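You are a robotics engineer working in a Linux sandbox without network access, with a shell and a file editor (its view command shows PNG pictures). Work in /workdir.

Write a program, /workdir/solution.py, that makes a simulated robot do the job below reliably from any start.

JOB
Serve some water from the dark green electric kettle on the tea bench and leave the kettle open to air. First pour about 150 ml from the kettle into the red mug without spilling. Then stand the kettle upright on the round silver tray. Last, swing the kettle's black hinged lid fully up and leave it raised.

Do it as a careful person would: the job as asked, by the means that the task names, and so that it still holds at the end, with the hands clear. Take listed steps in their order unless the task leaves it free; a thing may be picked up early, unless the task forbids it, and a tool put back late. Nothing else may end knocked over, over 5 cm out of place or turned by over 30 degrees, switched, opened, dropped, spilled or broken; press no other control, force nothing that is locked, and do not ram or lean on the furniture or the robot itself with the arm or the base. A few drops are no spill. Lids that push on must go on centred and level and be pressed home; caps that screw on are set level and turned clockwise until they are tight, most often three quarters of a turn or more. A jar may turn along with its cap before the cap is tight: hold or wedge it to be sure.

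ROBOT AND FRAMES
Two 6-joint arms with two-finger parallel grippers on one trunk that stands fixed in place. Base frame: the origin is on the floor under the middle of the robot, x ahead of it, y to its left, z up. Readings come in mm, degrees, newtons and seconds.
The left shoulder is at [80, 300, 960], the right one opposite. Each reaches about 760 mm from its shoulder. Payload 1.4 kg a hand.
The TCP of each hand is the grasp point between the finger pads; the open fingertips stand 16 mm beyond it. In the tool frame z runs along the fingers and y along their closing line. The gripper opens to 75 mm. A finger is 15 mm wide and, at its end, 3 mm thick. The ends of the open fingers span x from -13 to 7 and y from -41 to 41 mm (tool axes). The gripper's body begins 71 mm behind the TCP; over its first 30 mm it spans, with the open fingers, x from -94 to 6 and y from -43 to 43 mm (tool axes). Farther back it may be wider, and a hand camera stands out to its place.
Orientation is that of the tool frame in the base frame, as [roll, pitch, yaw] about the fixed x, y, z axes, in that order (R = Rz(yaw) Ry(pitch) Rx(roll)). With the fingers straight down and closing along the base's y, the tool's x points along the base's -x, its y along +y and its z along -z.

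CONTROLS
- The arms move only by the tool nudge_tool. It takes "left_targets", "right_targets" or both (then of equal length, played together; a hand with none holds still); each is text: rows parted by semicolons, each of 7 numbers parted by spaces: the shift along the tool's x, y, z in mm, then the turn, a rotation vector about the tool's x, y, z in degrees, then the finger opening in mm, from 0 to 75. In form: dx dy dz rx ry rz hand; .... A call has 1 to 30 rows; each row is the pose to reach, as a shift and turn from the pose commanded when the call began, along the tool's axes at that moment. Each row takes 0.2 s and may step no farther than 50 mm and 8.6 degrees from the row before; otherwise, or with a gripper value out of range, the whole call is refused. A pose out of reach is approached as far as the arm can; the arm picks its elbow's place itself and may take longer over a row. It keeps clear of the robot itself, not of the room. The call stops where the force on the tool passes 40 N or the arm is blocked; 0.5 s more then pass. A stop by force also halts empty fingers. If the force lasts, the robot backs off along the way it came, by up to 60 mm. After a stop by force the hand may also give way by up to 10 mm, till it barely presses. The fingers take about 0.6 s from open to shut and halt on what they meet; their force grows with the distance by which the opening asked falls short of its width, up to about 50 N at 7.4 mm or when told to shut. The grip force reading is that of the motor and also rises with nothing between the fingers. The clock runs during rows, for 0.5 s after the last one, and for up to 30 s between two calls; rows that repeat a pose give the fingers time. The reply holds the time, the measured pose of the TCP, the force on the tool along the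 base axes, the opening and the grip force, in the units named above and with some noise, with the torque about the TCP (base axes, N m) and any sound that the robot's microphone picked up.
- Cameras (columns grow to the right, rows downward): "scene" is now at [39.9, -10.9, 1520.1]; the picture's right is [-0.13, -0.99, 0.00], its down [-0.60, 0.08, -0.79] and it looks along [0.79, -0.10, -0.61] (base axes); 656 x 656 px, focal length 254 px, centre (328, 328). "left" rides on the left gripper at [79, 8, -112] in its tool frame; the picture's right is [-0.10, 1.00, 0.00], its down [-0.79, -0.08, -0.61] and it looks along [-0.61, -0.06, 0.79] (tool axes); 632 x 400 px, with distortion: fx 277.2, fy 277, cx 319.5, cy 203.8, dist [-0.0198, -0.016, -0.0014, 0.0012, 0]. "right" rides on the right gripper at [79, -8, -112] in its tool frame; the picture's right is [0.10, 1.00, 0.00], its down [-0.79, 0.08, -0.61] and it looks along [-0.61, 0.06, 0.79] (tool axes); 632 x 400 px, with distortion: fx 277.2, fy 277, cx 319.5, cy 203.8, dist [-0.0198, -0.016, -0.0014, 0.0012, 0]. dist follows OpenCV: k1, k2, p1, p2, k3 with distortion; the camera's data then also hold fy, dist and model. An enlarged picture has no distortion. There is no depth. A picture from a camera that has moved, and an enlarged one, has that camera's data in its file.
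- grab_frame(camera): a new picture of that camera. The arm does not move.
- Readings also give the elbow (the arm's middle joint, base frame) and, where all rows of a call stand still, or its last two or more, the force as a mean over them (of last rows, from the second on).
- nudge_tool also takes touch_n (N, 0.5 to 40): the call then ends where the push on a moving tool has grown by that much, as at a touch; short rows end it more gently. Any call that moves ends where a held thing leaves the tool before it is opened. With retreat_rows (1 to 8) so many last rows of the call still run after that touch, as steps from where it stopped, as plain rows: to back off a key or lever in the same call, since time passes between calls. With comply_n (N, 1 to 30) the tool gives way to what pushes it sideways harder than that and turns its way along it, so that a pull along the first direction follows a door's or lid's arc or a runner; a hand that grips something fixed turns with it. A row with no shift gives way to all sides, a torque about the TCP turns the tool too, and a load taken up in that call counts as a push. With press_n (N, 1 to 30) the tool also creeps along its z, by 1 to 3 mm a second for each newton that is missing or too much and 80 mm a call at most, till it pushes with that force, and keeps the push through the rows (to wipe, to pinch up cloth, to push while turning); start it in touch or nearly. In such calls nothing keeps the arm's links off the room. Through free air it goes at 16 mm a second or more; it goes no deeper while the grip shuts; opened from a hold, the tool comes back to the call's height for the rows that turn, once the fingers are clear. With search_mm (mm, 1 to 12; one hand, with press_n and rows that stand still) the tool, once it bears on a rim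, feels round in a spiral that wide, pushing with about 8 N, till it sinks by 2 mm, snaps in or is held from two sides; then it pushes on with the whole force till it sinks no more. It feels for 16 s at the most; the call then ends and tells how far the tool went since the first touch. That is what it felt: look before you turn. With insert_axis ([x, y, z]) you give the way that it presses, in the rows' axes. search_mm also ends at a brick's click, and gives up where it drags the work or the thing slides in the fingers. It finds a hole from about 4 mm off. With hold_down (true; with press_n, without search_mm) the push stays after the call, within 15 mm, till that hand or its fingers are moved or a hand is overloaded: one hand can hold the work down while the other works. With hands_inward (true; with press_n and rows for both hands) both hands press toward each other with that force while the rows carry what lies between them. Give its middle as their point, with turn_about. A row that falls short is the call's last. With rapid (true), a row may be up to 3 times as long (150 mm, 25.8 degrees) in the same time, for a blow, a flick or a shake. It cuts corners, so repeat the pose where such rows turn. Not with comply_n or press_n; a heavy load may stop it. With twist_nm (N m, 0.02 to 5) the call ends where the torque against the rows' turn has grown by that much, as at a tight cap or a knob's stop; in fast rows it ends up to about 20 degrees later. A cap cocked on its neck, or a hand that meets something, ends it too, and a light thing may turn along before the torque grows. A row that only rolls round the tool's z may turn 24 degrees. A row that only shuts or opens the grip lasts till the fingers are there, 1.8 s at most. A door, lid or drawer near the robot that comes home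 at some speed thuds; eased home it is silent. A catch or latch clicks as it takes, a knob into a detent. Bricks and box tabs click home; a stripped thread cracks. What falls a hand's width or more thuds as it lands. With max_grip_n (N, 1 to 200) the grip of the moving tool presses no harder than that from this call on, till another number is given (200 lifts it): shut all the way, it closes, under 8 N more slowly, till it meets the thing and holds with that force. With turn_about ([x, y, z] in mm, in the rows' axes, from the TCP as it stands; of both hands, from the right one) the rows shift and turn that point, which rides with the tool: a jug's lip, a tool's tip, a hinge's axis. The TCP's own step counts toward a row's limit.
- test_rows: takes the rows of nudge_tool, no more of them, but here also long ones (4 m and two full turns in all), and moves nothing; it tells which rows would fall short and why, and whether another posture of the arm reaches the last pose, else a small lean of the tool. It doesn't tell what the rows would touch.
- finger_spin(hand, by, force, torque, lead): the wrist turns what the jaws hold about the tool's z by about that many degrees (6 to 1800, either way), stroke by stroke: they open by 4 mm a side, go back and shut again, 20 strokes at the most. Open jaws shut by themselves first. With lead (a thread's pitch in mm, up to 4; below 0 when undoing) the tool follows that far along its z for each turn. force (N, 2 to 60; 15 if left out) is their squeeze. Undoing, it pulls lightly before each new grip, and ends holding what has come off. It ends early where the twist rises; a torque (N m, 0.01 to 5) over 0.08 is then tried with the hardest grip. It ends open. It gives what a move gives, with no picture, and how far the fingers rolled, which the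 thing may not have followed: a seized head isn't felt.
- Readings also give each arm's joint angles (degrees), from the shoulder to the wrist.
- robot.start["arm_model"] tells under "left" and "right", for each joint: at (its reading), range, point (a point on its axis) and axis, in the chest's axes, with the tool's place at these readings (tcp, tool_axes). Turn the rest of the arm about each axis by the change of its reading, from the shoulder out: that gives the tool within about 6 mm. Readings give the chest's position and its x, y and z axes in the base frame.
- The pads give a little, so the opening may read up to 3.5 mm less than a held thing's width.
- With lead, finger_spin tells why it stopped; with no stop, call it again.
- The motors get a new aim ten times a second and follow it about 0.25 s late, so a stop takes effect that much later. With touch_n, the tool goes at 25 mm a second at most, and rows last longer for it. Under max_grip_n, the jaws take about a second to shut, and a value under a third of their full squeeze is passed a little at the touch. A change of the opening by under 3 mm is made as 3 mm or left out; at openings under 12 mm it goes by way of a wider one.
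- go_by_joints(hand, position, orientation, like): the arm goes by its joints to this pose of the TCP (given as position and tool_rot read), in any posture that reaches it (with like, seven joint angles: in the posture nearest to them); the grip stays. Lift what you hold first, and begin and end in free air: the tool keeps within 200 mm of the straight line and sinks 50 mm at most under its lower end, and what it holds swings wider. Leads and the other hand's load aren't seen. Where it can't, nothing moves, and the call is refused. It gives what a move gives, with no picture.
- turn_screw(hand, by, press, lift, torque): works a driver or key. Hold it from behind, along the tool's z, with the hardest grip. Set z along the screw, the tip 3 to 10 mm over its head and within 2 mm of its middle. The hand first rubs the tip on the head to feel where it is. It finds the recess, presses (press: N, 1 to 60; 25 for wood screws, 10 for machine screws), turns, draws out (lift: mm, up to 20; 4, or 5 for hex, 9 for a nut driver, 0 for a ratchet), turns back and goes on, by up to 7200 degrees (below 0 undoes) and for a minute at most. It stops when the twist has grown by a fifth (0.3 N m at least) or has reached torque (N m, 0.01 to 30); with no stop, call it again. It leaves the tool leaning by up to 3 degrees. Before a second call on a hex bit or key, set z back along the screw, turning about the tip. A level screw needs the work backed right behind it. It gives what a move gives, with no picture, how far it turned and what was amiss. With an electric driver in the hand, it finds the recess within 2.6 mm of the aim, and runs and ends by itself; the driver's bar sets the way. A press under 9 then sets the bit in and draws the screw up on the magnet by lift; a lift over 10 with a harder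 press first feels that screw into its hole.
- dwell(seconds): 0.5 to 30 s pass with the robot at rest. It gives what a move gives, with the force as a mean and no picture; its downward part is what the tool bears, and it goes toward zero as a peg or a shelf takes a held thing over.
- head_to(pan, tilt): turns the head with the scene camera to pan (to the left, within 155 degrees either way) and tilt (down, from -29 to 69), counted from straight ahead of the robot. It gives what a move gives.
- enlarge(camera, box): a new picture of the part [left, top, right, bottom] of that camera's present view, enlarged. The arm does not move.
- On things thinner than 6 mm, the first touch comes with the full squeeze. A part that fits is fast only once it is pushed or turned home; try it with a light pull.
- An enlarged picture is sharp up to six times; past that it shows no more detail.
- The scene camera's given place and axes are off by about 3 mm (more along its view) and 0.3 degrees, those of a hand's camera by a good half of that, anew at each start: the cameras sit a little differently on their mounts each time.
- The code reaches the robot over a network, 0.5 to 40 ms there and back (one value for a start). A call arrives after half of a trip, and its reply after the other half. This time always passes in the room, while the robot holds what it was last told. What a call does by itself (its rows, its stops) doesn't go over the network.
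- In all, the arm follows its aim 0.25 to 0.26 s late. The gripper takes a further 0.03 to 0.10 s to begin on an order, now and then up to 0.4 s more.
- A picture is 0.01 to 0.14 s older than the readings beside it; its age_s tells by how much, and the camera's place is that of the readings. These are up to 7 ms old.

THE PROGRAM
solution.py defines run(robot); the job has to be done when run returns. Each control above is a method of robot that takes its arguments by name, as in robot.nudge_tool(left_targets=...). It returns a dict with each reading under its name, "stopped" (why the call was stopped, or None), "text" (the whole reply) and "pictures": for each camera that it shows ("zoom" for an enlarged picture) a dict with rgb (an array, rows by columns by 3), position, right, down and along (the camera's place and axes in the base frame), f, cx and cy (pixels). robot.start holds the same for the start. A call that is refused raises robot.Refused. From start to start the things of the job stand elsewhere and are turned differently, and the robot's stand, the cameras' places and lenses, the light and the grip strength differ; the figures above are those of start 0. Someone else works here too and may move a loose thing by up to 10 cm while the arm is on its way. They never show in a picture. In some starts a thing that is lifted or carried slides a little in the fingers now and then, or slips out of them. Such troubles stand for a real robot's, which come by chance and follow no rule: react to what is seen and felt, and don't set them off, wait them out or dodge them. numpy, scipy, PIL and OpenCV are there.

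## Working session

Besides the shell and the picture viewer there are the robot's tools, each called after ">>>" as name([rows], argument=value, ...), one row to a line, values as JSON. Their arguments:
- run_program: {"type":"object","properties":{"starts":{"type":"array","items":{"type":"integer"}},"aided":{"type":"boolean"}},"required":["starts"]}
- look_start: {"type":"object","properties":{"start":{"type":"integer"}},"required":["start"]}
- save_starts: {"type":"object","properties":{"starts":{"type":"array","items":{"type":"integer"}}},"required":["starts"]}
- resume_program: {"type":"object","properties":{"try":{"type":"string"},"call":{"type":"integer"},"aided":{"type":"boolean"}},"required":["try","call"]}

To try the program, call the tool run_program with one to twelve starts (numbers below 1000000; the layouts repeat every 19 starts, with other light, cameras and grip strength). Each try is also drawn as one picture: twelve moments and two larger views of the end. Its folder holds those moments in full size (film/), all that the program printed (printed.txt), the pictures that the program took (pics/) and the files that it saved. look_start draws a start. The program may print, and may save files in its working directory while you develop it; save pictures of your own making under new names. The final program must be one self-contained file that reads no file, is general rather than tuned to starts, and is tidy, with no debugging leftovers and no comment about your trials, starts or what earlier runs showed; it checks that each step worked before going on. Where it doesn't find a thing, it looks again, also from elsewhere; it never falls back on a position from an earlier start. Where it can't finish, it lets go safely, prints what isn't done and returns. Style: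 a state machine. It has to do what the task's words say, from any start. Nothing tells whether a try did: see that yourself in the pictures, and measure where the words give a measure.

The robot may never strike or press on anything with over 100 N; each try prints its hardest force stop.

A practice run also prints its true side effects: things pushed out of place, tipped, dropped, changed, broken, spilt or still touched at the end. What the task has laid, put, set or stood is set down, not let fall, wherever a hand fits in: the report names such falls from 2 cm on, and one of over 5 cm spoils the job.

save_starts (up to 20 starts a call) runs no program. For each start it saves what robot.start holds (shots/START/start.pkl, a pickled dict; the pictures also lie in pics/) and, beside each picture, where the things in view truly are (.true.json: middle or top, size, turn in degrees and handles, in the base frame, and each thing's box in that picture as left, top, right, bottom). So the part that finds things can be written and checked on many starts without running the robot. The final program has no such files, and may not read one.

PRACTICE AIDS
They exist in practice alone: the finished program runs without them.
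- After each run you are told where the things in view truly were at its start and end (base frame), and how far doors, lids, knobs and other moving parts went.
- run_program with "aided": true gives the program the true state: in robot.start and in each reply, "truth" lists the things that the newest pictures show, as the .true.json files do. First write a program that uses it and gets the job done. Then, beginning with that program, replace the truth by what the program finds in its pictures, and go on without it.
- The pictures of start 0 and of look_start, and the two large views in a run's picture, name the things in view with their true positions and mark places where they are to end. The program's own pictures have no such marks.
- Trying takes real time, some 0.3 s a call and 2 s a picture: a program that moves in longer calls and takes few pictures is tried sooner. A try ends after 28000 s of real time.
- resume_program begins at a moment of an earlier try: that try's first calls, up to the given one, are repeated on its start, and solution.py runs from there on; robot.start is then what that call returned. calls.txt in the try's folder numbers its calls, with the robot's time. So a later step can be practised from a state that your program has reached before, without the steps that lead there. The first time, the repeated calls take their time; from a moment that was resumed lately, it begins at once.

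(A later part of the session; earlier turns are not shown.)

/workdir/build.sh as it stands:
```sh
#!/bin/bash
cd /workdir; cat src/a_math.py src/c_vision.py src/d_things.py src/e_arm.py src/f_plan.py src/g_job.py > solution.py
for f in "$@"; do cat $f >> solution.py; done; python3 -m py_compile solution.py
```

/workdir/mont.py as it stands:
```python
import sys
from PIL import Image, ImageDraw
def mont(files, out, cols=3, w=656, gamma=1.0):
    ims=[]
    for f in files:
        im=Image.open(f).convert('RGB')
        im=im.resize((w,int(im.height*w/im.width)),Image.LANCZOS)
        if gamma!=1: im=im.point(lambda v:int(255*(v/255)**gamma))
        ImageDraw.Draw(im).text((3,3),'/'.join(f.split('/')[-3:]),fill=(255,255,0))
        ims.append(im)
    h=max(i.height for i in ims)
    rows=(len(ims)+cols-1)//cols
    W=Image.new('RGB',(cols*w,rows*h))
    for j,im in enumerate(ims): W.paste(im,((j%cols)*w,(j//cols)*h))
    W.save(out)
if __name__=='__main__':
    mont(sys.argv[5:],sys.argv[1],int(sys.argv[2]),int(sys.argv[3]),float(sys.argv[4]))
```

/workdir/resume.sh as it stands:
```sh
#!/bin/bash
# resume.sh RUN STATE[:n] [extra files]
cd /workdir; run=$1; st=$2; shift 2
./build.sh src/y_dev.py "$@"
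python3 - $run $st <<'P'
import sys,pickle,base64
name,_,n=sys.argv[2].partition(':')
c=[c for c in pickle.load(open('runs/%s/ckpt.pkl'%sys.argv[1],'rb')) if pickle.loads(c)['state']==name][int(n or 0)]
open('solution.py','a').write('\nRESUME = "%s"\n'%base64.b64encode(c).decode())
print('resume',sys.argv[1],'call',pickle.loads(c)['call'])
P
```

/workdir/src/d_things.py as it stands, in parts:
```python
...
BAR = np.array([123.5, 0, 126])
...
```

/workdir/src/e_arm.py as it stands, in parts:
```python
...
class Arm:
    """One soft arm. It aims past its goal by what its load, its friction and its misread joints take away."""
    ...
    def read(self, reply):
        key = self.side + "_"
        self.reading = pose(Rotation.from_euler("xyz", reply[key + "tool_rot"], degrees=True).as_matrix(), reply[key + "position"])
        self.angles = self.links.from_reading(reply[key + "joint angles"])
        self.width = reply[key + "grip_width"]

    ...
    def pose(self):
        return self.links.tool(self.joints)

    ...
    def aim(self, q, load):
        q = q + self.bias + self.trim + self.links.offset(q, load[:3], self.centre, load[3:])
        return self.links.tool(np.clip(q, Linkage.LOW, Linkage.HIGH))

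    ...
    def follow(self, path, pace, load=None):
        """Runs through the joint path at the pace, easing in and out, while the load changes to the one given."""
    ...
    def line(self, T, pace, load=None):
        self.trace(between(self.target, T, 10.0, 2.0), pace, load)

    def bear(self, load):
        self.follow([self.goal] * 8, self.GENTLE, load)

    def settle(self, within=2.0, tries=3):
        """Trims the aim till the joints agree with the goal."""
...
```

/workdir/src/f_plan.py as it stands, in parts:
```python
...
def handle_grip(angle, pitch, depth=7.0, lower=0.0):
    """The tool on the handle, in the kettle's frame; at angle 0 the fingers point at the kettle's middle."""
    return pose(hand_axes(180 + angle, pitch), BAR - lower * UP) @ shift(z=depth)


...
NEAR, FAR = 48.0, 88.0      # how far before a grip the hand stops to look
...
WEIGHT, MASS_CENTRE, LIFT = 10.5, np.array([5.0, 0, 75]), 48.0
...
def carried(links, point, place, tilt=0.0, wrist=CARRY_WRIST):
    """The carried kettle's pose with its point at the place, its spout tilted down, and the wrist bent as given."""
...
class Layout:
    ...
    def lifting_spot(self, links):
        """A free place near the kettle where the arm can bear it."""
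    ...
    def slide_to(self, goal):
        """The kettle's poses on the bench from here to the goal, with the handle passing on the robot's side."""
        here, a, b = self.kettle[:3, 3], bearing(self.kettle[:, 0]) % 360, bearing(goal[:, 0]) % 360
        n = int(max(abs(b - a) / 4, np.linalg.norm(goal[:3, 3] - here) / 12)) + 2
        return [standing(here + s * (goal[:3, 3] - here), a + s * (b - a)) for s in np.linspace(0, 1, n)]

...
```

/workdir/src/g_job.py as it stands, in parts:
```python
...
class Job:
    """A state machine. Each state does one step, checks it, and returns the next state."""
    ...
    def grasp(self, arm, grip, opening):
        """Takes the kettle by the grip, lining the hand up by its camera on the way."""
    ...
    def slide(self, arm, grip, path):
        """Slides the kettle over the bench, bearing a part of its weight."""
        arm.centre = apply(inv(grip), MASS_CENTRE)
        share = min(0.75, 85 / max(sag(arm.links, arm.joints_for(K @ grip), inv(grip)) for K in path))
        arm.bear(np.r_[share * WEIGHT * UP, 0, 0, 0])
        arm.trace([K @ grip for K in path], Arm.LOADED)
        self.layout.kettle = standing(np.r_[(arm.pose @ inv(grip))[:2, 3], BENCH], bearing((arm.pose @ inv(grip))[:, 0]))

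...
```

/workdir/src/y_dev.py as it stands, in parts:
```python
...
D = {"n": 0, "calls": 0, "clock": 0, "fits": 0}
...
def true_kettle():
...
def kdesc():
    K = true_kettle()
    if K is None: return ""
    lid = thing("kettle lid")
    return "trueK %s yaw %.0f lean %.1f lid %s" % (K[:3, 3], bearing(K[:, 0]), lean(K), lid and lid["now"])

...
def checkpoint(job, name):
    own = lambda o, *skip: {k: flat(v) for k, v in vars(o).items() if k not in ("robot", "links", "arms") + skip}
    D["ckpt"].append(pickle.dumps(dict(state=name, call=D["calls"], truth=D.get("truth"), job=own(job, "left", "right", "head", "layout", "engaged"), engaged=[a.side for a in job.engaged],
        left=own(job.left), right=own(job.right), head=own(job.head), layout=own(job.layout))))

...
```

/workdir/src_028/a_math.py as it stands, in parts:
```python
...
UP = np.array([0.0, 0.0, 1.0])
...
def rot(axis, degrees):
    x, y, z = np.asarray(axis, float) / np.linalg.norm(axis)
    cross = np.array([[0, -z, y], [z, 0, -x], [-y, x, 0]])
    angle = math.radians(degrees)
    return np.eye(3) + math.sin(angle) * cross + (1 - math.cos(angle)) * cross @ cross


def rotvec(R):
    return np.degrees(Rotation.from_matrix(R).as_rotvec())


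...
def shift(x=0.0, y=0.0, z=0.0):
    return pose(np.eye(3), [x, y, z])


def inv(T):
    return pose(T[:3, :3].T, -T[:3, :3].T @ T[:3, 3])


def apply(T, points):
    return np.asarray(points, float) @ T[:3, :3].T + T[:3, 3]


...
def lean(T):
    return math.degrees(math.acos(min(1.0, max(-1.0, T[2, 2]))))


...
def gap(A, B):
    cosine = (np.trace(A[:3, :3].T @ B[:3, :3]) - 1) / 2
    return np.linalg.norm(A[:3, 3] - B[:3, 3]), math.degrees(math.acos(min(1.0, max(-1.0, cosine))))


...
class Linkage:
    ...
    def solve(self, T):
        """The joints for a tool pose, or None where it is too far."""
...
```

```bash
cd /workdir && ./lg 029_start0; grep "mv" runs/029_start0/log.txt | tail -8 | sed -E 's/ +/ /g; s/dq \[[^]]*\]//'| cut -c1-200; ./lg 029_start16 | cut -c1-130
```

```text
 0 0.0 == prepare trueK [593.1 153.8 920. ] yaw -174 lean 0.1 lid -0.0
 2 7.5 == survey trueK [593.1 153.8 920. ] yaw -174 lean 0.1 lid -0.0
 5 8.6 fit kettle_near kettle 411/480 n1 [598.7 148.9 915.5] moved 7/0.6 vs true [5.8 -4.3 -4.3] [0.3 -0.1 -0. ]
 6 8.6 fit find_mug mug 191/205 n1 [596.1 -360.6 926.3] moved 10/0.4 vs true [-0. 0.2 6.3]
 7 8.6 fit find_tray tray 225/235 n1 [536.3 -158.5 919.6] moved 6/0.5 
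 7 8.6 == turn trueK [593.1 153.8 920. ] yaw -174 lean 0.1 lid -0.0
 11 15.6 fit grasp kettle 233/273 n1 [606.4 154.5 937.3] moved 20/5.8 vs true [4.7 1.5 8.5] [-2.6 4. -3.2]
 14 18.2 fit grasp kettle 219/251 n1 [599. 144.4 919.7] moved 5/1.2 vs true [3.5 -9.8 -2.7] [-0.2 1.1 -0.1]
 18 23.2 fingers 0.0 left pos [473.1 130. 1040.1] err [-5. -1. -3.]  lag 7 w 22.9  trueK [592.3 150.7 921.4] yaw -173 lean 1.1 lid -0.0
 22 35.2 fingers 30.9 left pos [516.6 -36. 1035.3] err [0.9 5.4 -1.3]  lag 17 w 30.9  trueK [521. 100.5 920. ] yaw -89 lean 0.1 lid -0.0
 23 36.8 fingers 54.0 left pos [517.2 -36.9 1036.3] err [1.4 4.5 -0.3]  lag 16 w 53.8  trueK [521. 100.5 920. ] yaw -89 lean 0.1 lid -0.0
 26 45.2 == survey trueK [521.2 100.2 919.9] yaw -88 lean 0.2 lid -0.0
 29 46.2 fit kettle_near kettle 425/520 n1 [524.7 98.1 919.5] moved 12/1.4 vs true [4.4 -2.1 -0.5] [-0.6 0. -0.2]
 30 46.2 fit find_mug mug 191/205 n1 [596.1 -360.6 926.3] moved 10/0.4 vs true [-0. 0.2 6.3]
 31 46.2 fit find_tray tray 201/207 n1 [535.4 -157.9 920.6] moved 5/0.3 
 31 46.2 == take trueK [521.2 100.2 919.9] yaw -88 lean 0.2 lid -0.0
 36 53.9 fit grasp kettle 182/221 n3 [518. 102.9 924.9] moved 10/1.8 vs true [2.3 2.3 4.6] [-1.7 0.1 0.8]
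 41 58.1 fit grasp kettle 149/177 n1 [520.7 96.2 916.8] moved 5/2.4 vs true [0.1 -4. -3. ] [-1.9 -0.1 -1.8]
 44 62.3 fingers 0.0 right pos [541.7 -27.4 1044.6] err [0. -2.3 -0.9]  lag 7 w 21.6  trueK [522.2 100.9 921.3] yaw -90 lean 1.1 lid -0.0
 51 72.9 fit check_load kettle 81/240 n7 FAIL [550.3 45.6 962. ] moved 45/10.1 vs true [8.3 -21.9 -14.7] [30. 13.4 35.6]
 51 72.9 == recover trueK [522.7 42.6 949.7] yaw -158 lean 23.4 lid -0.0
 51 72.9 end trueK [522.7 42.6 949.7] yaw -158 lean 23.4 lid -0.0
 42 60.1 mv right pos [ 539.9 -24.8 1044.1] err [-1.8 0.2 -1.4]  lag 4 w 54.1 load [0. 0. 0.] trueK [521. 100.5 920. ] yaw -89 lean 0.1 lid -0.0
 43 60.8 mv right pos [ 541.2 -26.2 1044.9] err [-0.5 -1.2 -0.6]  lag 5 w 54.1 load [0. 0. 0.] trueK [521. 100.5 920. ] yaw -89 lean 0.1 lid -0.0
 45 64.8 mv right pos [ 542.3 -27.6 1046.9] err [ 0.6 -2.5 1.4]  lag 85 w 21.6 load [0. 0. 7.] trueK [522. 100.9 921.3] yaw -89 lean 1.1 lid -0.0
 46 68.1 mv right pos [ 479.9 -42.4 1042.6] err [ 1.8 -5.2 -2.9]  lag 61 w 21.6 load [0. 0. 7.] trueK [525.4 71. 921. ] yaw -119 lean 1.0 lid -0.0
 47 70.5 mv right pos [ 482.5 -35. 1099.2] err [4.4 2.2 5.7]  lag 80 w 22.6 load [ 0. 0. 10.5] trueK [525. 75. 967.8] yaw -147 lean 23.2 lid -0.0
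 48 71.5 mv right pos [ 480.1 -37.3 1097.6] err [ 2. -0.2 4.1]  lag 78 w 22.6 load [ 0. 0. 10.5] trueK [526.4 45.5 949.5] yaw -158 lean 23.6 lid -0.0
 49 72.2 mv right pos [ 479.4 -35.9 1099.1] err [1.3 1.3 5.6]  lag 73 w 22.6 load [ 0. 0. 10.5] trueK [522.9 42.8 949.7] yaw -158 lean 23.4 lid -0.0
 50 72.9 mv right pos [ 479. -36.2 1099.4] err [0.9 1. 5.9]  lag 69 w 22.6 load [ 0. 0. 10.5] trueK [522.7 42.6 949.7] yaw -158 lean 23.4 lid -0.0
 0 0.0 == prepare trueK [550.1 177.8 920. ] yaw -90 lean 0.0 lid -0.0
 2 7.6 == survey trueK [550.3 177.8 920. ] yaw -90 lean 0.0 lid -0.0
 5 8.7 fit kettle_near kettle 415/523 n3 [544.9 179.2 928. ] moved 6/0.5 vs true [-4. 1.4 8. ] [0. -0. 0.6]
 6 8.7 fit find_mug mug 180/205 n1 [517.9 -311. 925.4] moved 14/0.4 vs true [-5.5 3. 5.4]
 7 8.7 fit find_tray tray 232/235 n1 [544.5 -60.1 922.9] moved 3/0.4 
 7 8.7 == take trueK [550.3 177.8 920. ] yaw -90 lean 0.0 lid -0.0
 12 17.8 fit grasp kettle 216/249 n1 [552.8 178.9 914.1] moved 10/4.8 vs true [6.8 2. -5. ] [-3.9 -0.5 -2.1]
 15 20.7 fit grasp kettle 162/186 n1 [549.9 180.7 920.9] moved 5/3.8 vs true [-5.6 0.9 -1.3] [-0.5 1. -3. ]
 18 25.0 fingers 0.0 right pos [559.4 55.2 1045.4] err [-0.5 -0.6 -0.6]  lag 17 w 21.6  trueK [550.6 177.4 920.9] yaw -91 lean 0.9
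 23 33.9 fit check_load kettle 317/340 n1 [444.6 154.6 969.7] moved 8/2.1 vs true [0.4 2.7 -3.7] [-0. 0.1 0.6]
 23 33.9 == carry trueK [445.4 151.2 973.1] yaw -110 lean 2.4 lid -0.0
 25 33.9 fit find_mug mug 186/205 n1 [517.5 -310.7 925.9] moved 13/0.5 vs true [-5.8 3.3 5.9]
 28 45.0 == aim trueK [305.9 -415.3 1100. ] yaw -156 lean 48.2 lid -0.0
 34 53.8 fit find_mug mug 191/205 n1 [517.7 -310.6 926. ] moved 14/0.7 vs true [-5.7 3.3 6. ]
 37 55.7 == pour trueK [305.8 -415.8 1100.1] yaw -157 lean 48.2 lid -0.0
 39 57.6 WATER tilt 52.0 [0. 19.5] lean 48.9 spout [-39. -13.5 195.2] err [0. -0.7 1.9]
 41 59.8 WATER tilt 52.0 [0. 19.5] lean 48.2 spout [-32.1 -7. 186.2] err [-2.2 -3.2 4.1]
 43 61.6 WATER tilt 52.0 [0. 19.5] lean 47.7 spout [-27.2 -1.1 181.7] err [-1.6 -2.8 4.5]
 45 64.5 WATER tilt 60.0 [0. 19.5] lean 56.2 spout [-18.6 2.7 148.7] err [-3.8 -3.5 -0.4]
 47 66.2 WATER tilt 60.0 [0. 19.5] lean 55.7 spout [-15.2 3.7 157.4] err [-3.2 -3.1 -1.6]
 50 70.9 WATER tilt 62.0 [0. 19.5] lean 58.3 spout [-15.4 5.8 150. ] err [-3.6 -3. -1.6]
 53 75.5 WATER tilt 64.0 [0. 19.5] lean 60.1 spout [-13.6 5. 148. ] err [-3.7 -3.3 -0.4]
 56 80.2 WATER tilt 66.0 [0. 19.5] lean 62.2 spout [-13.5 4.5 140.8] err [-3.5 -2.9 0.6]
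 59 84.8 WATER tilt 68.0 [0. 19.5] lean 63.6 spout [-12.9 3.9 133.7] err [-3.6 -3.3 0.1]
 62 89.6 WATER tilt 70.0 [0. 19.5] lean 66.2 spout [-15.8 3.1 127. ] err [-3.6 -3.1 -0.5]
 65 94.6 WATER tilt 72.0 [0. 19.5] lean 68.1 spout [-13.6 1.6 128.5] err [-4.2 -3.5 -0.6]
 68 99.5 WATER tilt 72.0 [0. 19.5] lean 67.5 spout [-8.1 6. 138.6] err [-3.4 -3.6 -0.3]
 71 104.4 WATER tilt 72.0 [0. 19.5] lean 68.2 spout [-9.8 6.9 132.4] err [-0.2 -0.9 2. ]
 74 109.3 WATER tilt 74.0 [0. 19.5] lean 69.9 spout [-14.4 4.1 129.7] err [-4.1 -2.3 0.4]
 77 113.9 WATER tilt 76.0 [0. 19.5] lean 72.0 spout [-13.4 3.7 128.4] err [-4.3 -2.4 0.7]
 80 118.5 WATER tilt 78.0 [0. 19.5] lean 73.8 spout [-11.4 1.5 128.9] err [-3.9 -2.7 0.2]
 83 123.2 WATER tilt 80.0 [0. 19.5] lean 76.2 spout [-14.8 0. 127.9] err [-4.6 -4.2 -0.1]
 86 128.0 WATER tilt 82.0 [0. 19.5] lean 78.1 spout [-10.5 1.6 128.6] err [-3. -4.3 0.1]
 89 132.7 WATER tilt 84.0 [0. 19.5] lean 79.9 spout [-12.8 2.8 129.1] err [-4.3 -4.4 0.3]
 92 137.4 WATER tilt 86.0 [0. 19.5] lean 82.2 spout [-11.9 2.9 129.1] err [-3.9 -3.5 1.4]
 95 142.0 WATER tilt 88.0 [0. 19.5] lean 84.3 spout [-12.8 3.1 127.6] err [-4.1 -4.2 -0.4]
 98 146.7 WATER tilt 90.0 [36.4 36.4] lean 86.1 spout [-11.1 2.8 130.2] err [-4.7 -4.6 1.5]
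 101 151.3 WATER tilt 92.0 [83.4 83.4] lean 88.2 spout [-11.3 3.4 129.2] err [-3.9 -4.4 0.8]
 104 155.9 WATER tilt 94.0 [103.5 103.5] lean 90.0 spout [-8.9 4.5 129.6] err [-3.6 -3.6 0.9]
 107 160.0 WATER tilt 95.7 [142.3 142.3] lean 92.3 spout [-14.1 3.2 128.6] err [-4.2 -3.6 0.2]
 110 163.8 WATER tilt 96.0 [153.7 153.7] lean 92.4 spout [-11.8 4.4 130.5] err [-4.1 -4.3 0.8]
 112 174.8 == place trueK [313.8 -401. 1043.7] yaw -159 lean 48.2 lid -0.0
 114 174.8 fit find_tray tray 232/235 n1 [544.1 -59.9 923.6] moved 4/0.3 
 118 183.5 fit check_load kettle 317/342 n1 [545.3 -51.5 1048.2] moved 11/9.2 vs true [1.5 2.2 -4. ] [-0. 0.6 0.2]
 120 186.1 fit check_load kettle 345/377 n1 [540.5 -55.6 953.7] moved 3/1.2 vs true [0.2 2. -2.5] [0.1 0.1 0.3]
 124 193.5 fingers 29.2 right pos [490.2 -168.3 1050.1] err [-0.4 0.6 -0.3]  lag 12 w 29.2  trueK [542.9 -61.1 924.1] yaw -125 lea
 125 195.0 fingers 54.0 right pos [490.2 -168.3 1050.1] err [-0.4 0.6 -0.3]  lag 12 w 54.1  trueK [542.9 -61.1 924.1] yaw -125 lea
 129 205.3 == survey trueK [542.6 -61.1 924.1] yaw -125 lean 0.1 lid -0.0
 132 206.3 fit kettle_near kettle 453/523 n1 [541.7 -59.7 922.2] moved 3/0.3 vs true [-1.1 2.4 -1.2] [0.1 -0.3 -0.3]
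 133 206.3 fit find_mug mug 183/205 n1 [517.6 -310.7 925.8] moved 13/0.4 vs true [-5.8 3.2 5.8]
 134 206.3 fit find_tray tray 97/98 n1 [544.7 -59.7 922.4] moved 4/0.4 
 134 206.3 == open_lid trueK [542.6 -61.1 924.1] yaw -125 lean 0.1 lid -0.0
 139 213.8 fit grasp kettle 214/266 n5 [530.3 -58.7 908.4] moved 18/5.8 vs true [2.5 2.3 -8.4] [-4.3 -3.7 1.3]
 143 217.5 fit grasp kettle 215/261 n1 [542.2 -61.5 923.7] moved 2/0.7 vs true [-1.5 -0.6 -1. ] [-0.4 0.3 -0.6]
 146 221.9 fingers 0.0 right pos [484.7 -165.3 1020.9] err [0.8 0.4 -0.3]  lag 16 w 20.5  trueK [541.2 -62.3 924.2] yaw -124 lean 
 151 228.2 fit grasp kettle 156/207 n7 [528.3 -64.5 910.2] moved 19/3.8 vs true [-4. -4.9 -11.5] [-2.2 -1.2 1.9]
 154 231.3 fit grasp kettle 120/166 n7 [540.8 -59.1 918.7] moved 4/3.1 vs true [3.8 -0.6 -6.4] [-2.9 0.4 -0.4]
 159 237.3 fingers 0.0 left pos [557.6 -41.9 1145.5] err [5.5 8. 3.8]  lag 24 w 21.4  trueK [541.1 -62.7 924.3] yaw -124 lean 0.2 
 160 238.0 == unlatch trueK [541.1 -62.7 924.3] yaw -124 lean 0.2 lid 0.0
 160 238.0 end trueK [541.1 -62.7 924.3] yaw -124 lean 0.2 lid 0.0
```

View /workdir/runs/029_start0/film.png

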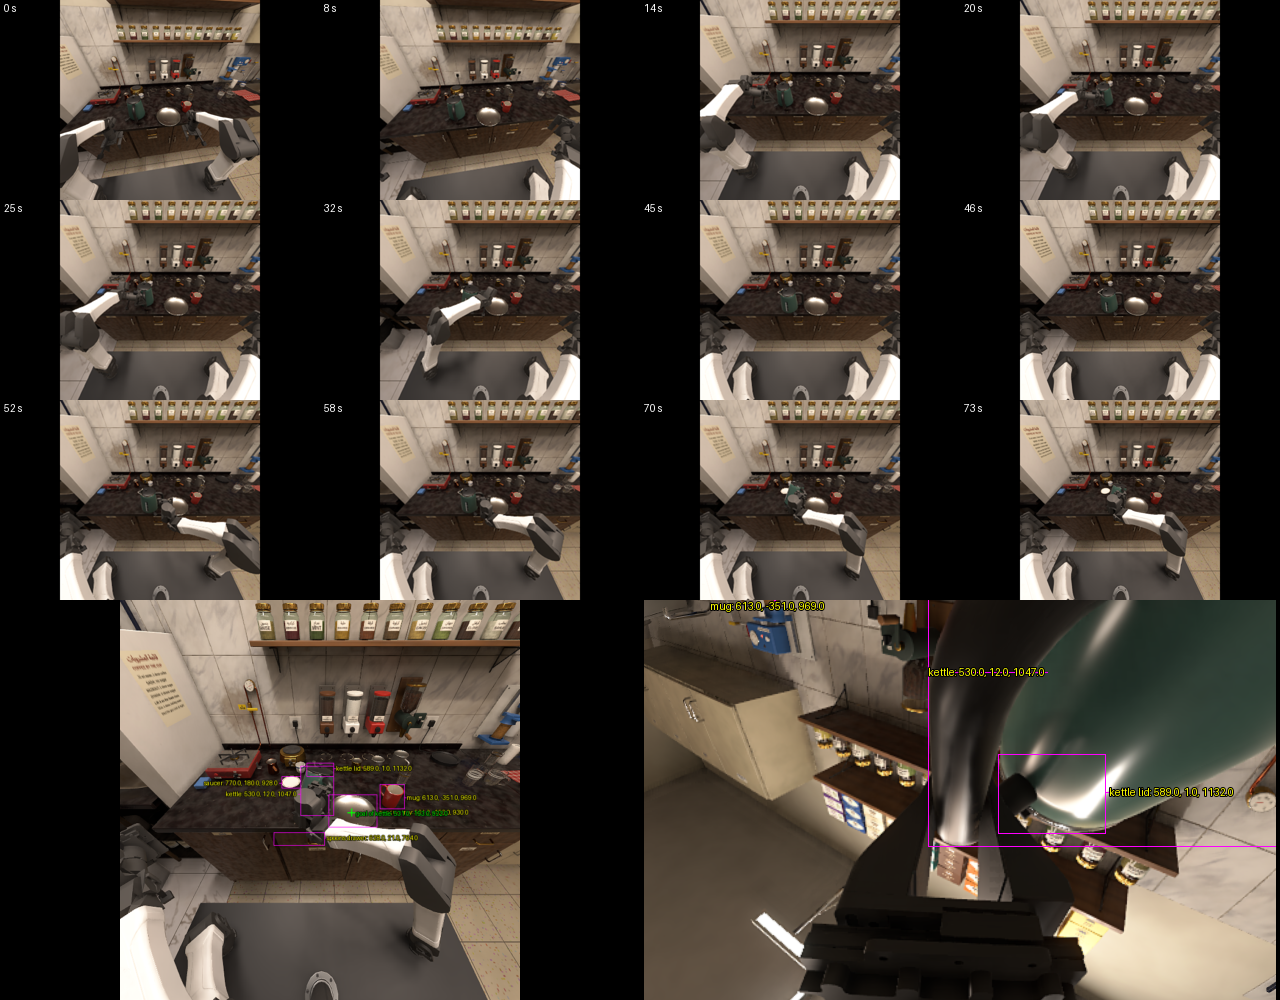

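```bash
cd /workdir && cat > dev/g1.py <<'E'

def rel(job):
    K = true_kettle(); D_ = CARRY_GRIP @ inv(job.right.pose) @ K
    return "rel %s bar %s w %.1f F %.0f lean %.1f z %.0f" % (rotvec(D_[:3, :3]), apply(D_, BAR) - BAR, job.right.width, D["reply"]["right_finger_force"], lean(K), K[2, 3])

def test(self):
    global CARRY_GRIP, NEAR, FAR
    right, layout = self.right, self.layout
    CARRY_GRIP = handle_grip(*GRIP); NEAR, FAR = 34 + GRIP[2], 74 + GRIP[2]
    self.grasp(right, CARRY_GRIP, OPEN); print("closed", rel(self))
    self.slide(right, CARRY_GRIP, layout.slide_to(carried(right.links, np.zeros(3), layout.lifting_spot(right.links))))
    print("slid", rel(self))
    self.held = inv(CARRY_GRIP)
    right.line(shift(z=LIFT + 30) @ right.target, Arm.LOADED, np.r_[WEIGHT * UP, 0, 0, 0]); right.settle(5)
    print("lifted", rel(self))
    T = right.target
    for p in (5, -5, 10, -10, 15, -15, 0):
        right.line(T @ pose(rot([0, 1, 0], p), np.zeros(3)), Arm.LOADED)
        print("pitch", p, rel(self))
    raise SystemExit
Job.test = test; RESUME_STATE = "test"
E
echo 'GRIP, OPEN = (-90, 0, 28), 50' > /tmp/p.py; ./resume.sh 029_start0 take dev/g1.py /tmp/p.py; python3 mont.py /tmp/m.png 2 800 0.7 runs/029_start0/fit_{041,051}.jpg; ls runs/029_start0/film
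```

```text
resume 029_start0 call 31
00_0s.png
01_8s.png
02_14s.png
03_20s.png
04_25s.png
05_32s.png
06_45s.png
07_46s.png
08_52s.png
09_58s.png
10_70s.png
11_73s.png
```

>>> resume_program(try="029_start0", call=31, aided=true)

```text
start 0: the program ran to its end; ended at 65 s after 14 calls; force stops 0; side effects: kettle is still touched; picture: runs/030_start0/film.png
truly, at the start (base frame, mm): kettle middle [564.0, 151.0, 1018.0], turned -174.0 degrees; mug middle [613.0, -351.0, 969.0], turned 30.0 degrees; serving tray top [531.0, -153.0, 922.0], turned 94.0 degrees; kettle lid middle [592.0, 153.0, 1119.0], turned to -0.0 degrees (shut 0.0, open 82.0); kettle switch middle [531.0, 245.0, 942.0], turned to -0.0 degrees (shut 0.0, open 14.0); serving tray middle [531.0, -153.0, 930.0], turned 94.0 degrees; tokens drawer middle [628.0, -430.0, 764.0], slid to 0.0 (shut 0.0, open 336.0); spoons drawer middle [628.0, 21.0, 764.0], slid to 0.0 (shut 0.0, open 336.0)
truly, at the end (base frame, mm): kettle middle [527.0, 69.0, 1018.0], turned -85.0 degrees; mug middle [613.0, -351.0, 969.0], turned 30.0 degrees; serving tray top [531.0, -153.0, 922.0], turned 94.0 degrees; kettle lid middle [526.0, 97.0, 1119.0], turned to -0.0 degrees (shut 0.0, open 82.0); kettle switch middle [432.0, 37.0, 943.0], turned to 0.0 degrees (shut 0.0, open 14.0); serving tray middle [531.0, -153.0, 930.0], turned 94.0 degrees; spoons drawer middle [628.0, 21.0, 764.0], slid to 0.0 (shut 0.0, open 336.0); coffee cup middle [881.0, 130.0, 948.0], turned -180.0 degrees; coffee pot middle [849.0, -239.0, 972.0], turned -80.0 degrees; teaspoon middle [961.0, 40.0, 924.0], turned 10.0 degrees; coffee plate dial middle [923.0, 200.0, 962.0], turned to 0.0 degrees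 (shut 0.0, open 160.0)
truly, parts that move: kettle lid turns from 0 (shut) to 82 (open) degrees: -0 at the start, -0 to -0 on the way, -0 at the end; kettle switch turns from 0 (shut) to 14 (open) degrees: -0 at the start, -0 to -0 on the way, 0 at the end; tokens drawer slides from 0 (shut) to 336 (open) mm: 0 at the start, 0 to 0 on the way, 0 at the end; spoons drawer slides from 0 (shut) to 336 (open) mm: 0 at the start, 0 to 0 on the way, 0 at the end; coffee plate dial turns from 0 (shut) to 160 (open) degrees: 0 at the start, 0 to 0 on the way, 0 at the end
closed rel [0.4 3.  3. ] bar [-1.3  6.8  5.7] w 21.3 F 50 lean 1.0 z 921
Trouble in test: the right arm stopped: stopped in row 10 (right hand): the arm was blocked; the commanded pose is now the measured one
CRASH ^^^^^^^^^
        left=own(job.left), right=own(job.right), head=own(job.head), layout=own(job.layout))))
        ^^^^^^^^^^^^^^^^^^^^^^^^^^^^^^^^^^^^^^^^^^^^^^^^^^^^^^^^^^^^^^^^^^^^^^^^^^^^^^^^^^^^^^
_pickle.PicklingError: Can't pickle <class '<run_path>.Job'>: import of module '<run_path>' failed
```

View /tmp/m.png

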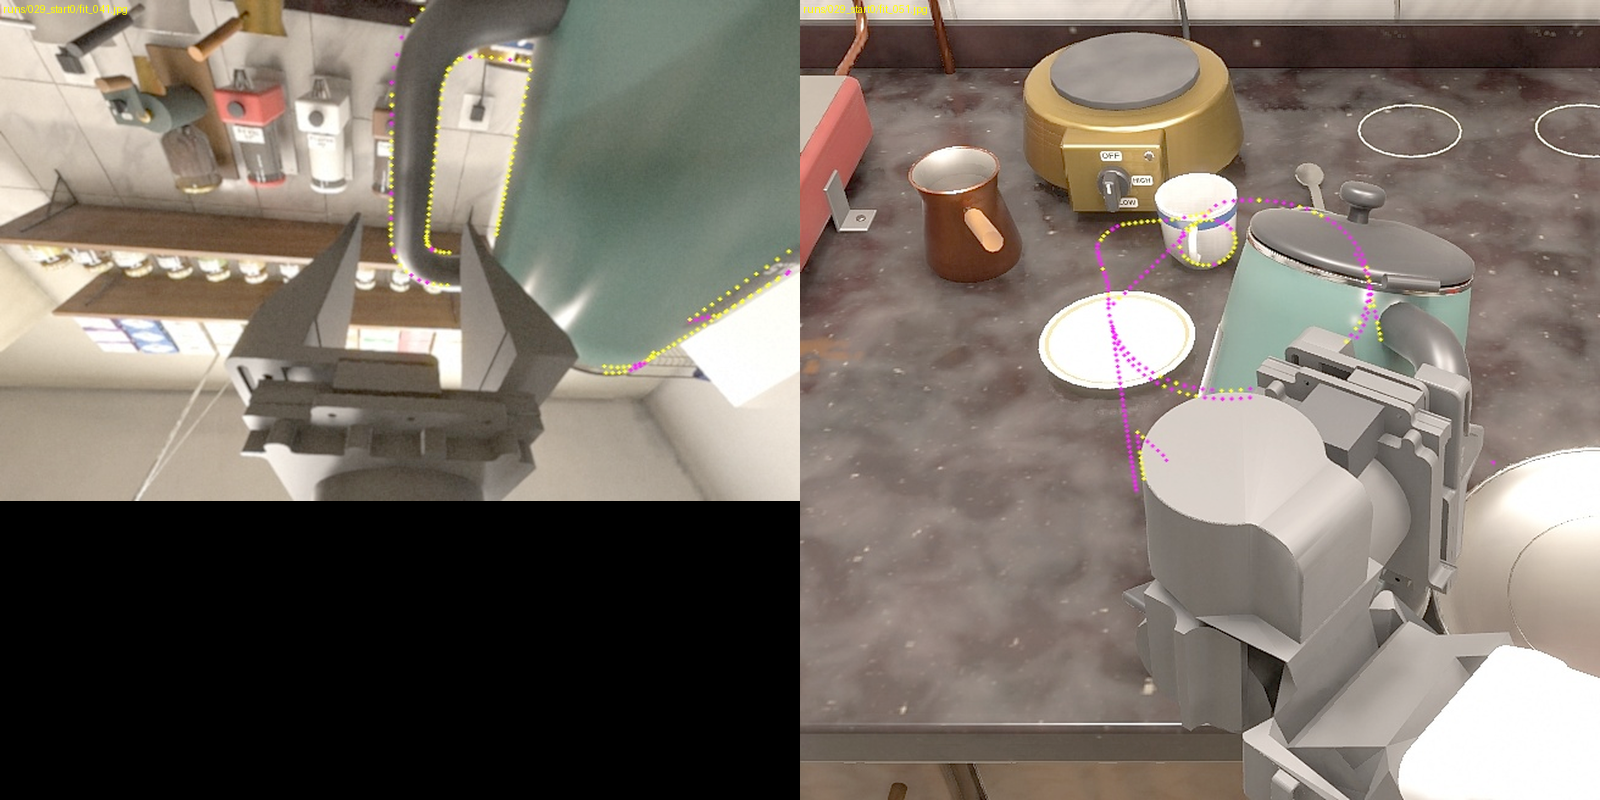

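```bash
cd /workdir && sed -i 's/"robot", "links", "arms") + skip/"robot", "links", "arms", "prepare") + skip/' src/y_dev.py; sed -E 's/ +/ /g' runs/030_start0/log.txt | cut -c1-200 | head -22; tail -3 runs/030_start0/calls.txt; grep -h "blocked" runs/0*/printed.txt runs/0*/log.txt | cut -c1-200 | head -20
```

```text
 32 50.8 mv right pos [ 459.1 -99.3 1083.4] err [ 0. -3.9 -1.6] dq [-0.5 -0.4 0.1 1. 0.4 -0.2] lag 4 w 49.9 load [0. 0. 0.] 
 33 52.3 mv right pos [ 466.7 -30.8 1064.9] err [-1. -3.9 -1.5] dq [-0.4 -0.9 0.7 1.1 0.6 0.4] lag 4 w 49.9 load [0. 0. 0.] 
 34 53.2 mv right pos [ 456.5 -27.3 1074.3] err [ 2.8 -0.1 -1.2] dq [-0.5 0.3 -0.3 0.5 0.7 0.5] lag 3 w 49.9 load [0. 0. 0.] trueK [521. 100.5 920. ] yaw -89 lean 0.1 lid -0.0
 35 53.9 mv right pos [ 454.4 -27.7 1076.4] err [ 0.7 -0.5 1. ] dq [-0.1 0.1 -0.2 0.1 -0.1 -0.2] lag 3 w 49.9 load [0. 0. 0.] trueK [521. 100.5 920. ] yaw -89 lean 0.1 lid -0.0
 36 53.9 fit grasp kettle 199/231 n1 [517.3 99.8 922.6] moved 8/2.4 vs true [-2.2 1.6 4.7] [-1.9 -1. -1.3]
 36 53.9 correct right bias [ 1.3 -0.5 -1.2 2.4 -1.6 -0.3]
 37 55.8 mv right pos [ 490. -27.4 1048.3] err [-3.7 -1.2 -1.2] dq [ 0.3 -0.5 0.9 -0.4 -0.5 -0.3] lag 11 w 49.9 load [0. 0. 0.] trueK [521. 100.5 920. ] yaw -89 lean 0.1 lid -0.0
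 38 56.5 mv right pos [ 491.8 -26.2 1049.4] err [-1.9 -0. -0.1] dq [ 0.2 -0.2 0.4 -0.4 -0.3 -0.3] lag 10 w 49.9 load [0. 0. 0.] trueK [521. 100.5 920. ] yaw -89 lean 0.1 lid -0.0
 39 56.5 fit grasp kettle 156/180 n1 [524.3 97.1 918.4] moved 2/1.6 vs true [ 7.4 -5.5 -3.9] [-1. 1. 0.8]
 39 56.5 correct right bias [ 0.3 -0.6 -1. 3.1 -0.3 1.1]
 40 58.7 mv right pos [ 551.5 -22.2 1044.5] err [-4.2 2.5 -1. ] dq [ 0.6 -0.3 0.4 0.2 -0.4 -0.7] lag 6 w 49.9 load [0. 0. 0.] trueK [522.2 99.9 920. ] yaw -87 lean 0.0 lid -0.0
 41 59.4 mv right pos [ 554. -23.2 1043.1] err [-1.7 1.5 -2.4] dq [ 0.2 -0.1 0. 0.9 0.1 -0.1] lag 8 w 49.9 load [0. 0. 0.] trueK [523. 99.4 920.1] yaw -87 lean 0.1 lid -0.0
 42 60.1 mv right pos [ 555. -23.9 1043. ] err [-0.7 0.8 -2.5] dq [ 0.1 0.1 0. 0.4 0. -0.1] lag 10 w 49.9 load [0. 0. 0.] trueK [523.1 99.1 920. ] yaw -86 lean 0.0 lid -0.0
 43 60.8 mv right pos [ 555. -23.8 1043. ] err [-0.7 1. -2.5] dq [0.1 0.1 0. 0.4 0. 0.1] lag 11 w 49.9 load [0. 0. 0.] trueK [523.3 98.9 920. ] yaw -86 lean 0.0 lid -0.0
 44 62.3 fingers 0.0 right pos [ 555.7 -27.3 1039.6] err [-0. -2.6 -5.9] dq [-0.1 0.2 0. 1.1 -0.1 -1.5] lag 15 w 21.3 load [0. 0. 0.] trueK [524. 98.5 921.3] yaw -86 lean 1.0 lid -0.0
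 45 65.3 STOPPED stopped in row 10 (right hand): the arm was blocked; the commanded pose is now the measured one
 45 65.3 == recover trueK [523.7 98.1 920.3] yaw -85 lean 0.5 lid -0.0
Traceback (most recent call last):
 File "solution.py", line 1402, in run
 job.run()
 ~~~~~~~^^
 File "solution.py", line 964, in run
43 60.8 s nudge_tool
44 62.3 s nudge_tool
45 65.3 s nudge_tool
   odd: {'stopped': 'stopped in row 1 (left hand): the arm was blocked; the commanded pose is now the measured one', 'stopped in row 1 (left hand)': 'the arm was blocked; the commanded pose is now the
   odd: {'stopped': 'stopped in row 2 (left hand): the arm was blocked; the commanded pose is now the measured one', 'stopped in row 2 (left hand)': 'the arm was blocked; the commanded pose is now the
   odd: {'stopped': 'stopped in row 1 (left hand): the arm was blocked; the commanded pose is now the measured one', 'stopped in row 1 (left hand)': 'the arm was blocked; the commanded pose is now the
Trouble in open_lid: the left arm stopped: stopped in row 10 (left hand): the arm was blocked; the commanded pose is now the measured one
Trouble in test: the right arm stopped: stopped in row 10 (right hand): the arm was blocked; the commanded pose is now the measured one
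 149 231.9 STOPPED stopped in row 10 (left hand): the arm was blocked; the commanded pose is now the measured one
  45  65.3 STOPPED stopped in row 10 (right hand): the arm was blocked; the commanded pose is now the measured one
```

```bash
cd /workdir && cat > dev/g2.py <<'E'

def lagd(arm, C=None):
    C = arm.command if C is None else C
    return "lag %.0f/%.0f dq %s F %s" % (*gap(arm.reading, C), arm.links.solve(C) - arm.angles, np.array(D["reply"][arm.side + "_wrist_force"]))

def push(arm, direction, top, step=0.5, start=3):
    last = ""
    for f in np.arange(start, top, step):
        load = np.r_[f * np.array(direction, float), 0, 0, 0]
        C = arm.aim(arm.goal, load); R = arm.reading
        try:
            arm.bear(load); last = "%.1f ok %s" % (f, lagd(arm))
        except Trouble as t:
            print(arm.side, direction, last); print("   %.1f" % f, str(t)[20:50], lagd(arm, C)); return
    print(arm.side, direction, last, "never"); arm.bear(np.zeros(6))

def test(self):
    left, right, layout = self.left, self.right, self.layout
    g = right.goal
    push(right, (0, 0, -1), 16, 0.5, 5); right.follow([g], Arm.GENTLE)
    g = left.goal
    push(left, (0, 0, -1), 16, 0.5, 5); left.follow([g], Arm.GENTLE)
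    print(kdesc())
    axis = [float(v) for v in left.command[:3, :3].T @ -UP]
    for n in (8, 12, 16):
        r = self.robot.nudge_tool(left_targets="; ".join(["0 0 0 0 0 0 0"] * 20), press_n=n, insert_axis=axis)
        left.read(r); print(n, r["text"][:700].replace("\n", " | "))
    raise SystemExit
Job.test = test; RESUME_STATE = "test"
E
./resume.sh 029_start16 unlatch dev/g2.py
```

```text
resume 029_start16 call 160
```

>>> resume_program(try="029_start16", call=160, aided=true)

```text
start 16: the program ran to its end; ended at 272 s after 26 calls; force stops 0; side effects: kettle lid is still touched; kettle is still touched; picture: runs/031_start16/film.png
truly, at the start (base frame, mm): kettle middle [550.0, 149.0, 1018.0], turned -90.0 degrees; mug middle [531.0, -296.0, 969.0], turned 67.0 degrees; serving tray top [550.0, -60.0, 922.0], turned 0.0 degrees; kettle lid middle [551.0, 177.0, 1119.0], turned to -0.0 degrees (shut 0.0, open 82.0); kettle switch middle [453.0, 125.0, 942.0], turned to -0.0 degrees (shut 0.0, open 14.0); saucer middle [670.0, 280.0, 928.0], turned -115.0 degrees; spoons drawer middle [528.0, 121.0, 764.0], slid to 0.0 (shut 0.0, open 336.0); tokens drawer middle [528.0, -330.0, 764.0], slid to 0.0 (shut 0.0, open 336.0); tea glass middle [660.0, -380.0, 966.0], turned 150.0 degrees
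truly, at the end (base frame, mm): kettle middle [526.0, -89.0, 1022.0], turned -124.0 degrees; mug middle [531.0, -296.0, 969.0], turned 67.0 degrees; serving tray top [550.0, -60.0, 922.0], turned 0.0 degrees; kettle lid middle [542.0, -66.0, 1123.0], turned to -0.0 degrees (shut 0.0, open 82.0); kettle switch middle [433.0, -55.0, 946.0], turned to 0.0 degrees (shut 0.0, open 14.0); serving tray middle [550.0, -60.0, 930.0], turned 0.0 degrees; tea glass middle [660.0, -380.0, 966.0], turned 150.0 degrees; coffee pot middle [749.0, -139.0, 972.0], turned -80.0 degrees; tokens drawer middle [528.0, -330.0, 764.0], slid to 0.0 (shut 0.0, open 336.0); coffee pot middle [748.0, -265.0, 978.0], turned -85.0 degrees; sugar plunger middle [934.0, -100.0, 1138.0], slid to -0.0 (shut 0.0, open 12.0); coffee plunger middle [934.0, 60.0, 1138.0], slid to -0.0 (shut 0.0, open 12.0); steel jug middle [793.0, -406.0, 980.0], turned -160.0 degrees; spoons drawer middle [528.0, 121.0, 764.0], slid to 0.0 (shut 0.0, open 336.0); coffee cup middle [781.0, 230.0, 948.0], turned -180.0 degrees; saucer middle [670.0, 280.0, 928.0], turned -115.0 degrees
truly, parts that move: kettle lid turns from 0 (shut) to 82 (open) degrees: -0 at the start, -0 to -0 on the way, -0 at the end; kettle switch turns from 0 (shut) to 14 (open) degrees: -0 at the start, -0 to -0 on the way, 0 at the end; spoons drawer slides from 0 (shut) to 336 (open) mm: 0 at the start, 0 to 0 on the way, 0 at the end; tokens drawer slides from 0 (shut) to 336 (open) mm: 0 at the start, 0 to 0 on the way, 0 at the end; coffee plate dial turns from 0 (shut) to 160 (open) degrees: 0 at the start, 0 to 0 on the way, 0 at the end; coffee plunger slides from 0 (shut) to 12 (open) mm: -0 at the start, -0 to -0 on the way, -0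 at the end; sugar plunger slides from 0 (shut) to 12 (open) mm: -0 at the start, -0 to -0 on the way, -0 at the end
.4  0.7 -6.3] F [-0.8  0.2  1.2]
left (0, 0, -1) 8.0 ok lag 94/16 dq [-0.   3.1  2.6 10.4 -0.3 -0. ] F [ 1.1 -0.5  7.1]
   8.5 : stopped in row 1 (left hand) lag 104/18 dq [-0.1  3.5  2.9 11.3 -0.3 -0. ] F [ 1.9 -0.3  1.5]
trueK [541.1 -63.  924. ] yaw -124 lean 0.1 lid 0.0
8 clock: 262.9 | left_position: [556.7, -54.5, 1149.7] | left_tool_rot: [-137.4, 88.3, -168.4] | left_wrist_force: [2.3, -2.0, 6.3] | left_mean force: [3.84, -2.87, 7.0] | left_torque: [0.15, 0.11, -0.03] | left_grip_width: 21.2 | left_finger_force: 58.7 | left_joint angles: [37.1, 22.1, 0.0, 82.9, -13.7, 96.1, 1.3] | left_elbow: [155.0, 228.0, 1204.9] | right_position: [497.4, -172.2, 1019.3] | right_tool_rot: [-170.0, 74.8, 168.6] | right_wrist_force: [1.3, 0.1, 0.1] | right_mean force: [0.68, 0.3, 0.24] | right_torque: [-0.09, 0.04, -0.14] | right_grip_width: 20.5 | right_finger_force: 58.8 | right_joint angles: [31.7, 6.1, 0.0, 118.0, -9.9, 141.0, 16.5] | right_elbow: [101.0, -274.8, 1222.0] | left joints allow a turn about th
12 clock: 267.4 | left_position: [557.2, -55.3, 1149.0] | left_tool_rot: [-14.4, 83.2, -45.6] | left_wrist_force: [-0.9, -0.2, 10.3] | left_mean force: [0.64, -0.61, 9.26] | left_torque: [0.33, 0.07, 0.03] | left_grip_width: 21.2 | left_finger_force: 58.5 | left_joint angles: [37.1, 22.0, 0.0, 90.8, -29.4, 96.0, 1.0] | left_elbow: [155.0, 228.0, 1204.9] | right_position: [497.6, -172.5, 1019.4] | right_tool_rot: [-170.0, 74.9, 168.5] | right_wrist_force: [1.0, 0.6, -0.2] | right_mean force: [0.72, 0.03, 0.38] | right_torque: [0.04, -0.03, 0.05] | right_grip_width: 20.5 | right_finger_force: 59.0 | right_joint angles: [31.7, 6.1, 0.0, 118.0, -10.0, 141.0, 16.5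] | right_elbow: [101.0, -274.8, 1222.0] | left joints allow a turn about 
16 clock: 272.4 | left_position: [556.8, -54.0, 1154.2] | left_tool_rot: [-10.3, 78.1, -41.4] | left_wrist_force: [-1.0, 0.8, 1.9] | left_mean force: [-0.23, 0.03, 14.21] | left_torque: [0.66, 1.05, 0.13] | left_grip_width: 21.2 | left_finger_force: 59.0 | left_joint angles: [37.1, 22.4, 0.0, 94.2, -38.3, 96.1, 0.9] | left_elbow: [156.0, 226.8, 1203.9] | right_position: [498.0, -172.8, 1019.5] | right_tool_rot: [-170.0, 74.9, 168.5] | right_wrist_force: [-1.0, -0.9, -0.4] | right_mean force: [0.45, -0.06, 0.14] | right_torque: [-0.06, -0.1, 0.19] | right_grip_width: 20.5 | right_finger_force: 58.2 | right_joint angles: [31.6, 6.1, 0.0, 117.9, -10.0, 141.0, 16.5] | right_elbow: [101.0, -274.8, 1222.0] | left joints allow a turn abou
```

```bash
cd /workdir && head -4 runs/031_start16/printed.txt | cut -c1-200; grep -v " mv" runs/031_start16/log.txt | cut -c1-200; grep " mv" runs/031_start16/log.txt | sed -E 's/ +/ /g' | cut -c1-150 | sed -n '8,13p'
```

```text
right (0, 0, -1) 10.5 ok lag 94/25 dq [-0.2  3.5  3.8 13.9  0.7 -5. ] F [ 2.4  1.7 12. ]
   11.0 d: stopped in row 1 (right han lag 101/28 dq [-0.1  3.8  3.9 15.4  0.7 -6.3] F [-0.8  0.2  1.2]
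left (0, 0, -1) 8.0 ok lag 94/16 dq [-0.   3.1  2.6 10.4 -0.3 -0. ] F [ 1.1 -0.5  7.1]
   8.5 : stopped in row 1 (left hand) lag 104/18 dq [-0.1  3.5  2.9 11.3 -0.3 -0. ] F [ 1.9 -0.3  1.5]
 173 249.1 STOPPED stopped in row 1 (right hand): the arm was blocked; the commanded pose is now the measured one
 182 257.6 STOPPED stopped in row 1 (left hand): the arm was blocked; the commanded pose is now the measured one
 186 272.4 STOPPED stopped in row 20 (left hand): the arm was blocked; the commanded pose is now the measured one
 186 272.4 end trueK [542.9 -64.8 924.1] yaw -124 lean 0.2 lid -0.0
 168 244.9 mv right pos [ 483.6 -166.1 1018.7] err [-1.1 -0.8 -2.2] dq [ 0.1 0.2 -0.2 0.8 0. -1.7] lag 76 w 20.5 load [ 0. 0. -8.5] trueK [540.9 -62.9
 169 245.7 mv right pos [ 483.6 -166.1 1018.7] err [-1.1 -0.9 -2.2] dq [ 0.1 0.2 -0.2 0.8 0. -1.8] lag 80 w 20.5 load [ 0. 0. -9.] trueK [540.9 -62.9 
 170 246.4 mv right pos [ 483.6 -166.1 1018.7] err [-1.1 -0.9 -2.2] dq [ 0.1 0.2 -0.2 0.8 0. -1.8] lag 84 w 20.5 load [ 0. 0. -9.5] trueK [540.9 -62.9
 171 247.1 mv right pos [ 483. -165. 1018.8] err [-1.7 0.3 -2.1] dq [ 0.3 0.2 -0.2 0.8 -0.1 -1.9] lag 89 w 20.5 load [ 0. 0. -10.] trueK [540.9 -62.9 
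 172 247.8 mv right pos [ 483.3 -165.5 1018.7] err [-1.4 -0.3 -2.2] dq [ 0.2 0.2 -0.2 0.8 0. -2. ] lag 93 w 20.5 load [ 0. 0. -10.5] trueK [540.9 -62.
 174 249.8 mv right pos [ 485.2 -165.5 1021.6] err [ 0.4 -0.3 0.7] dq [ 0. 0.1 -0.2 0. 0. -1. ] lag 14 w 20.5 load [0. 0. 0.] trueK [541.1 -62.8 924. 
```

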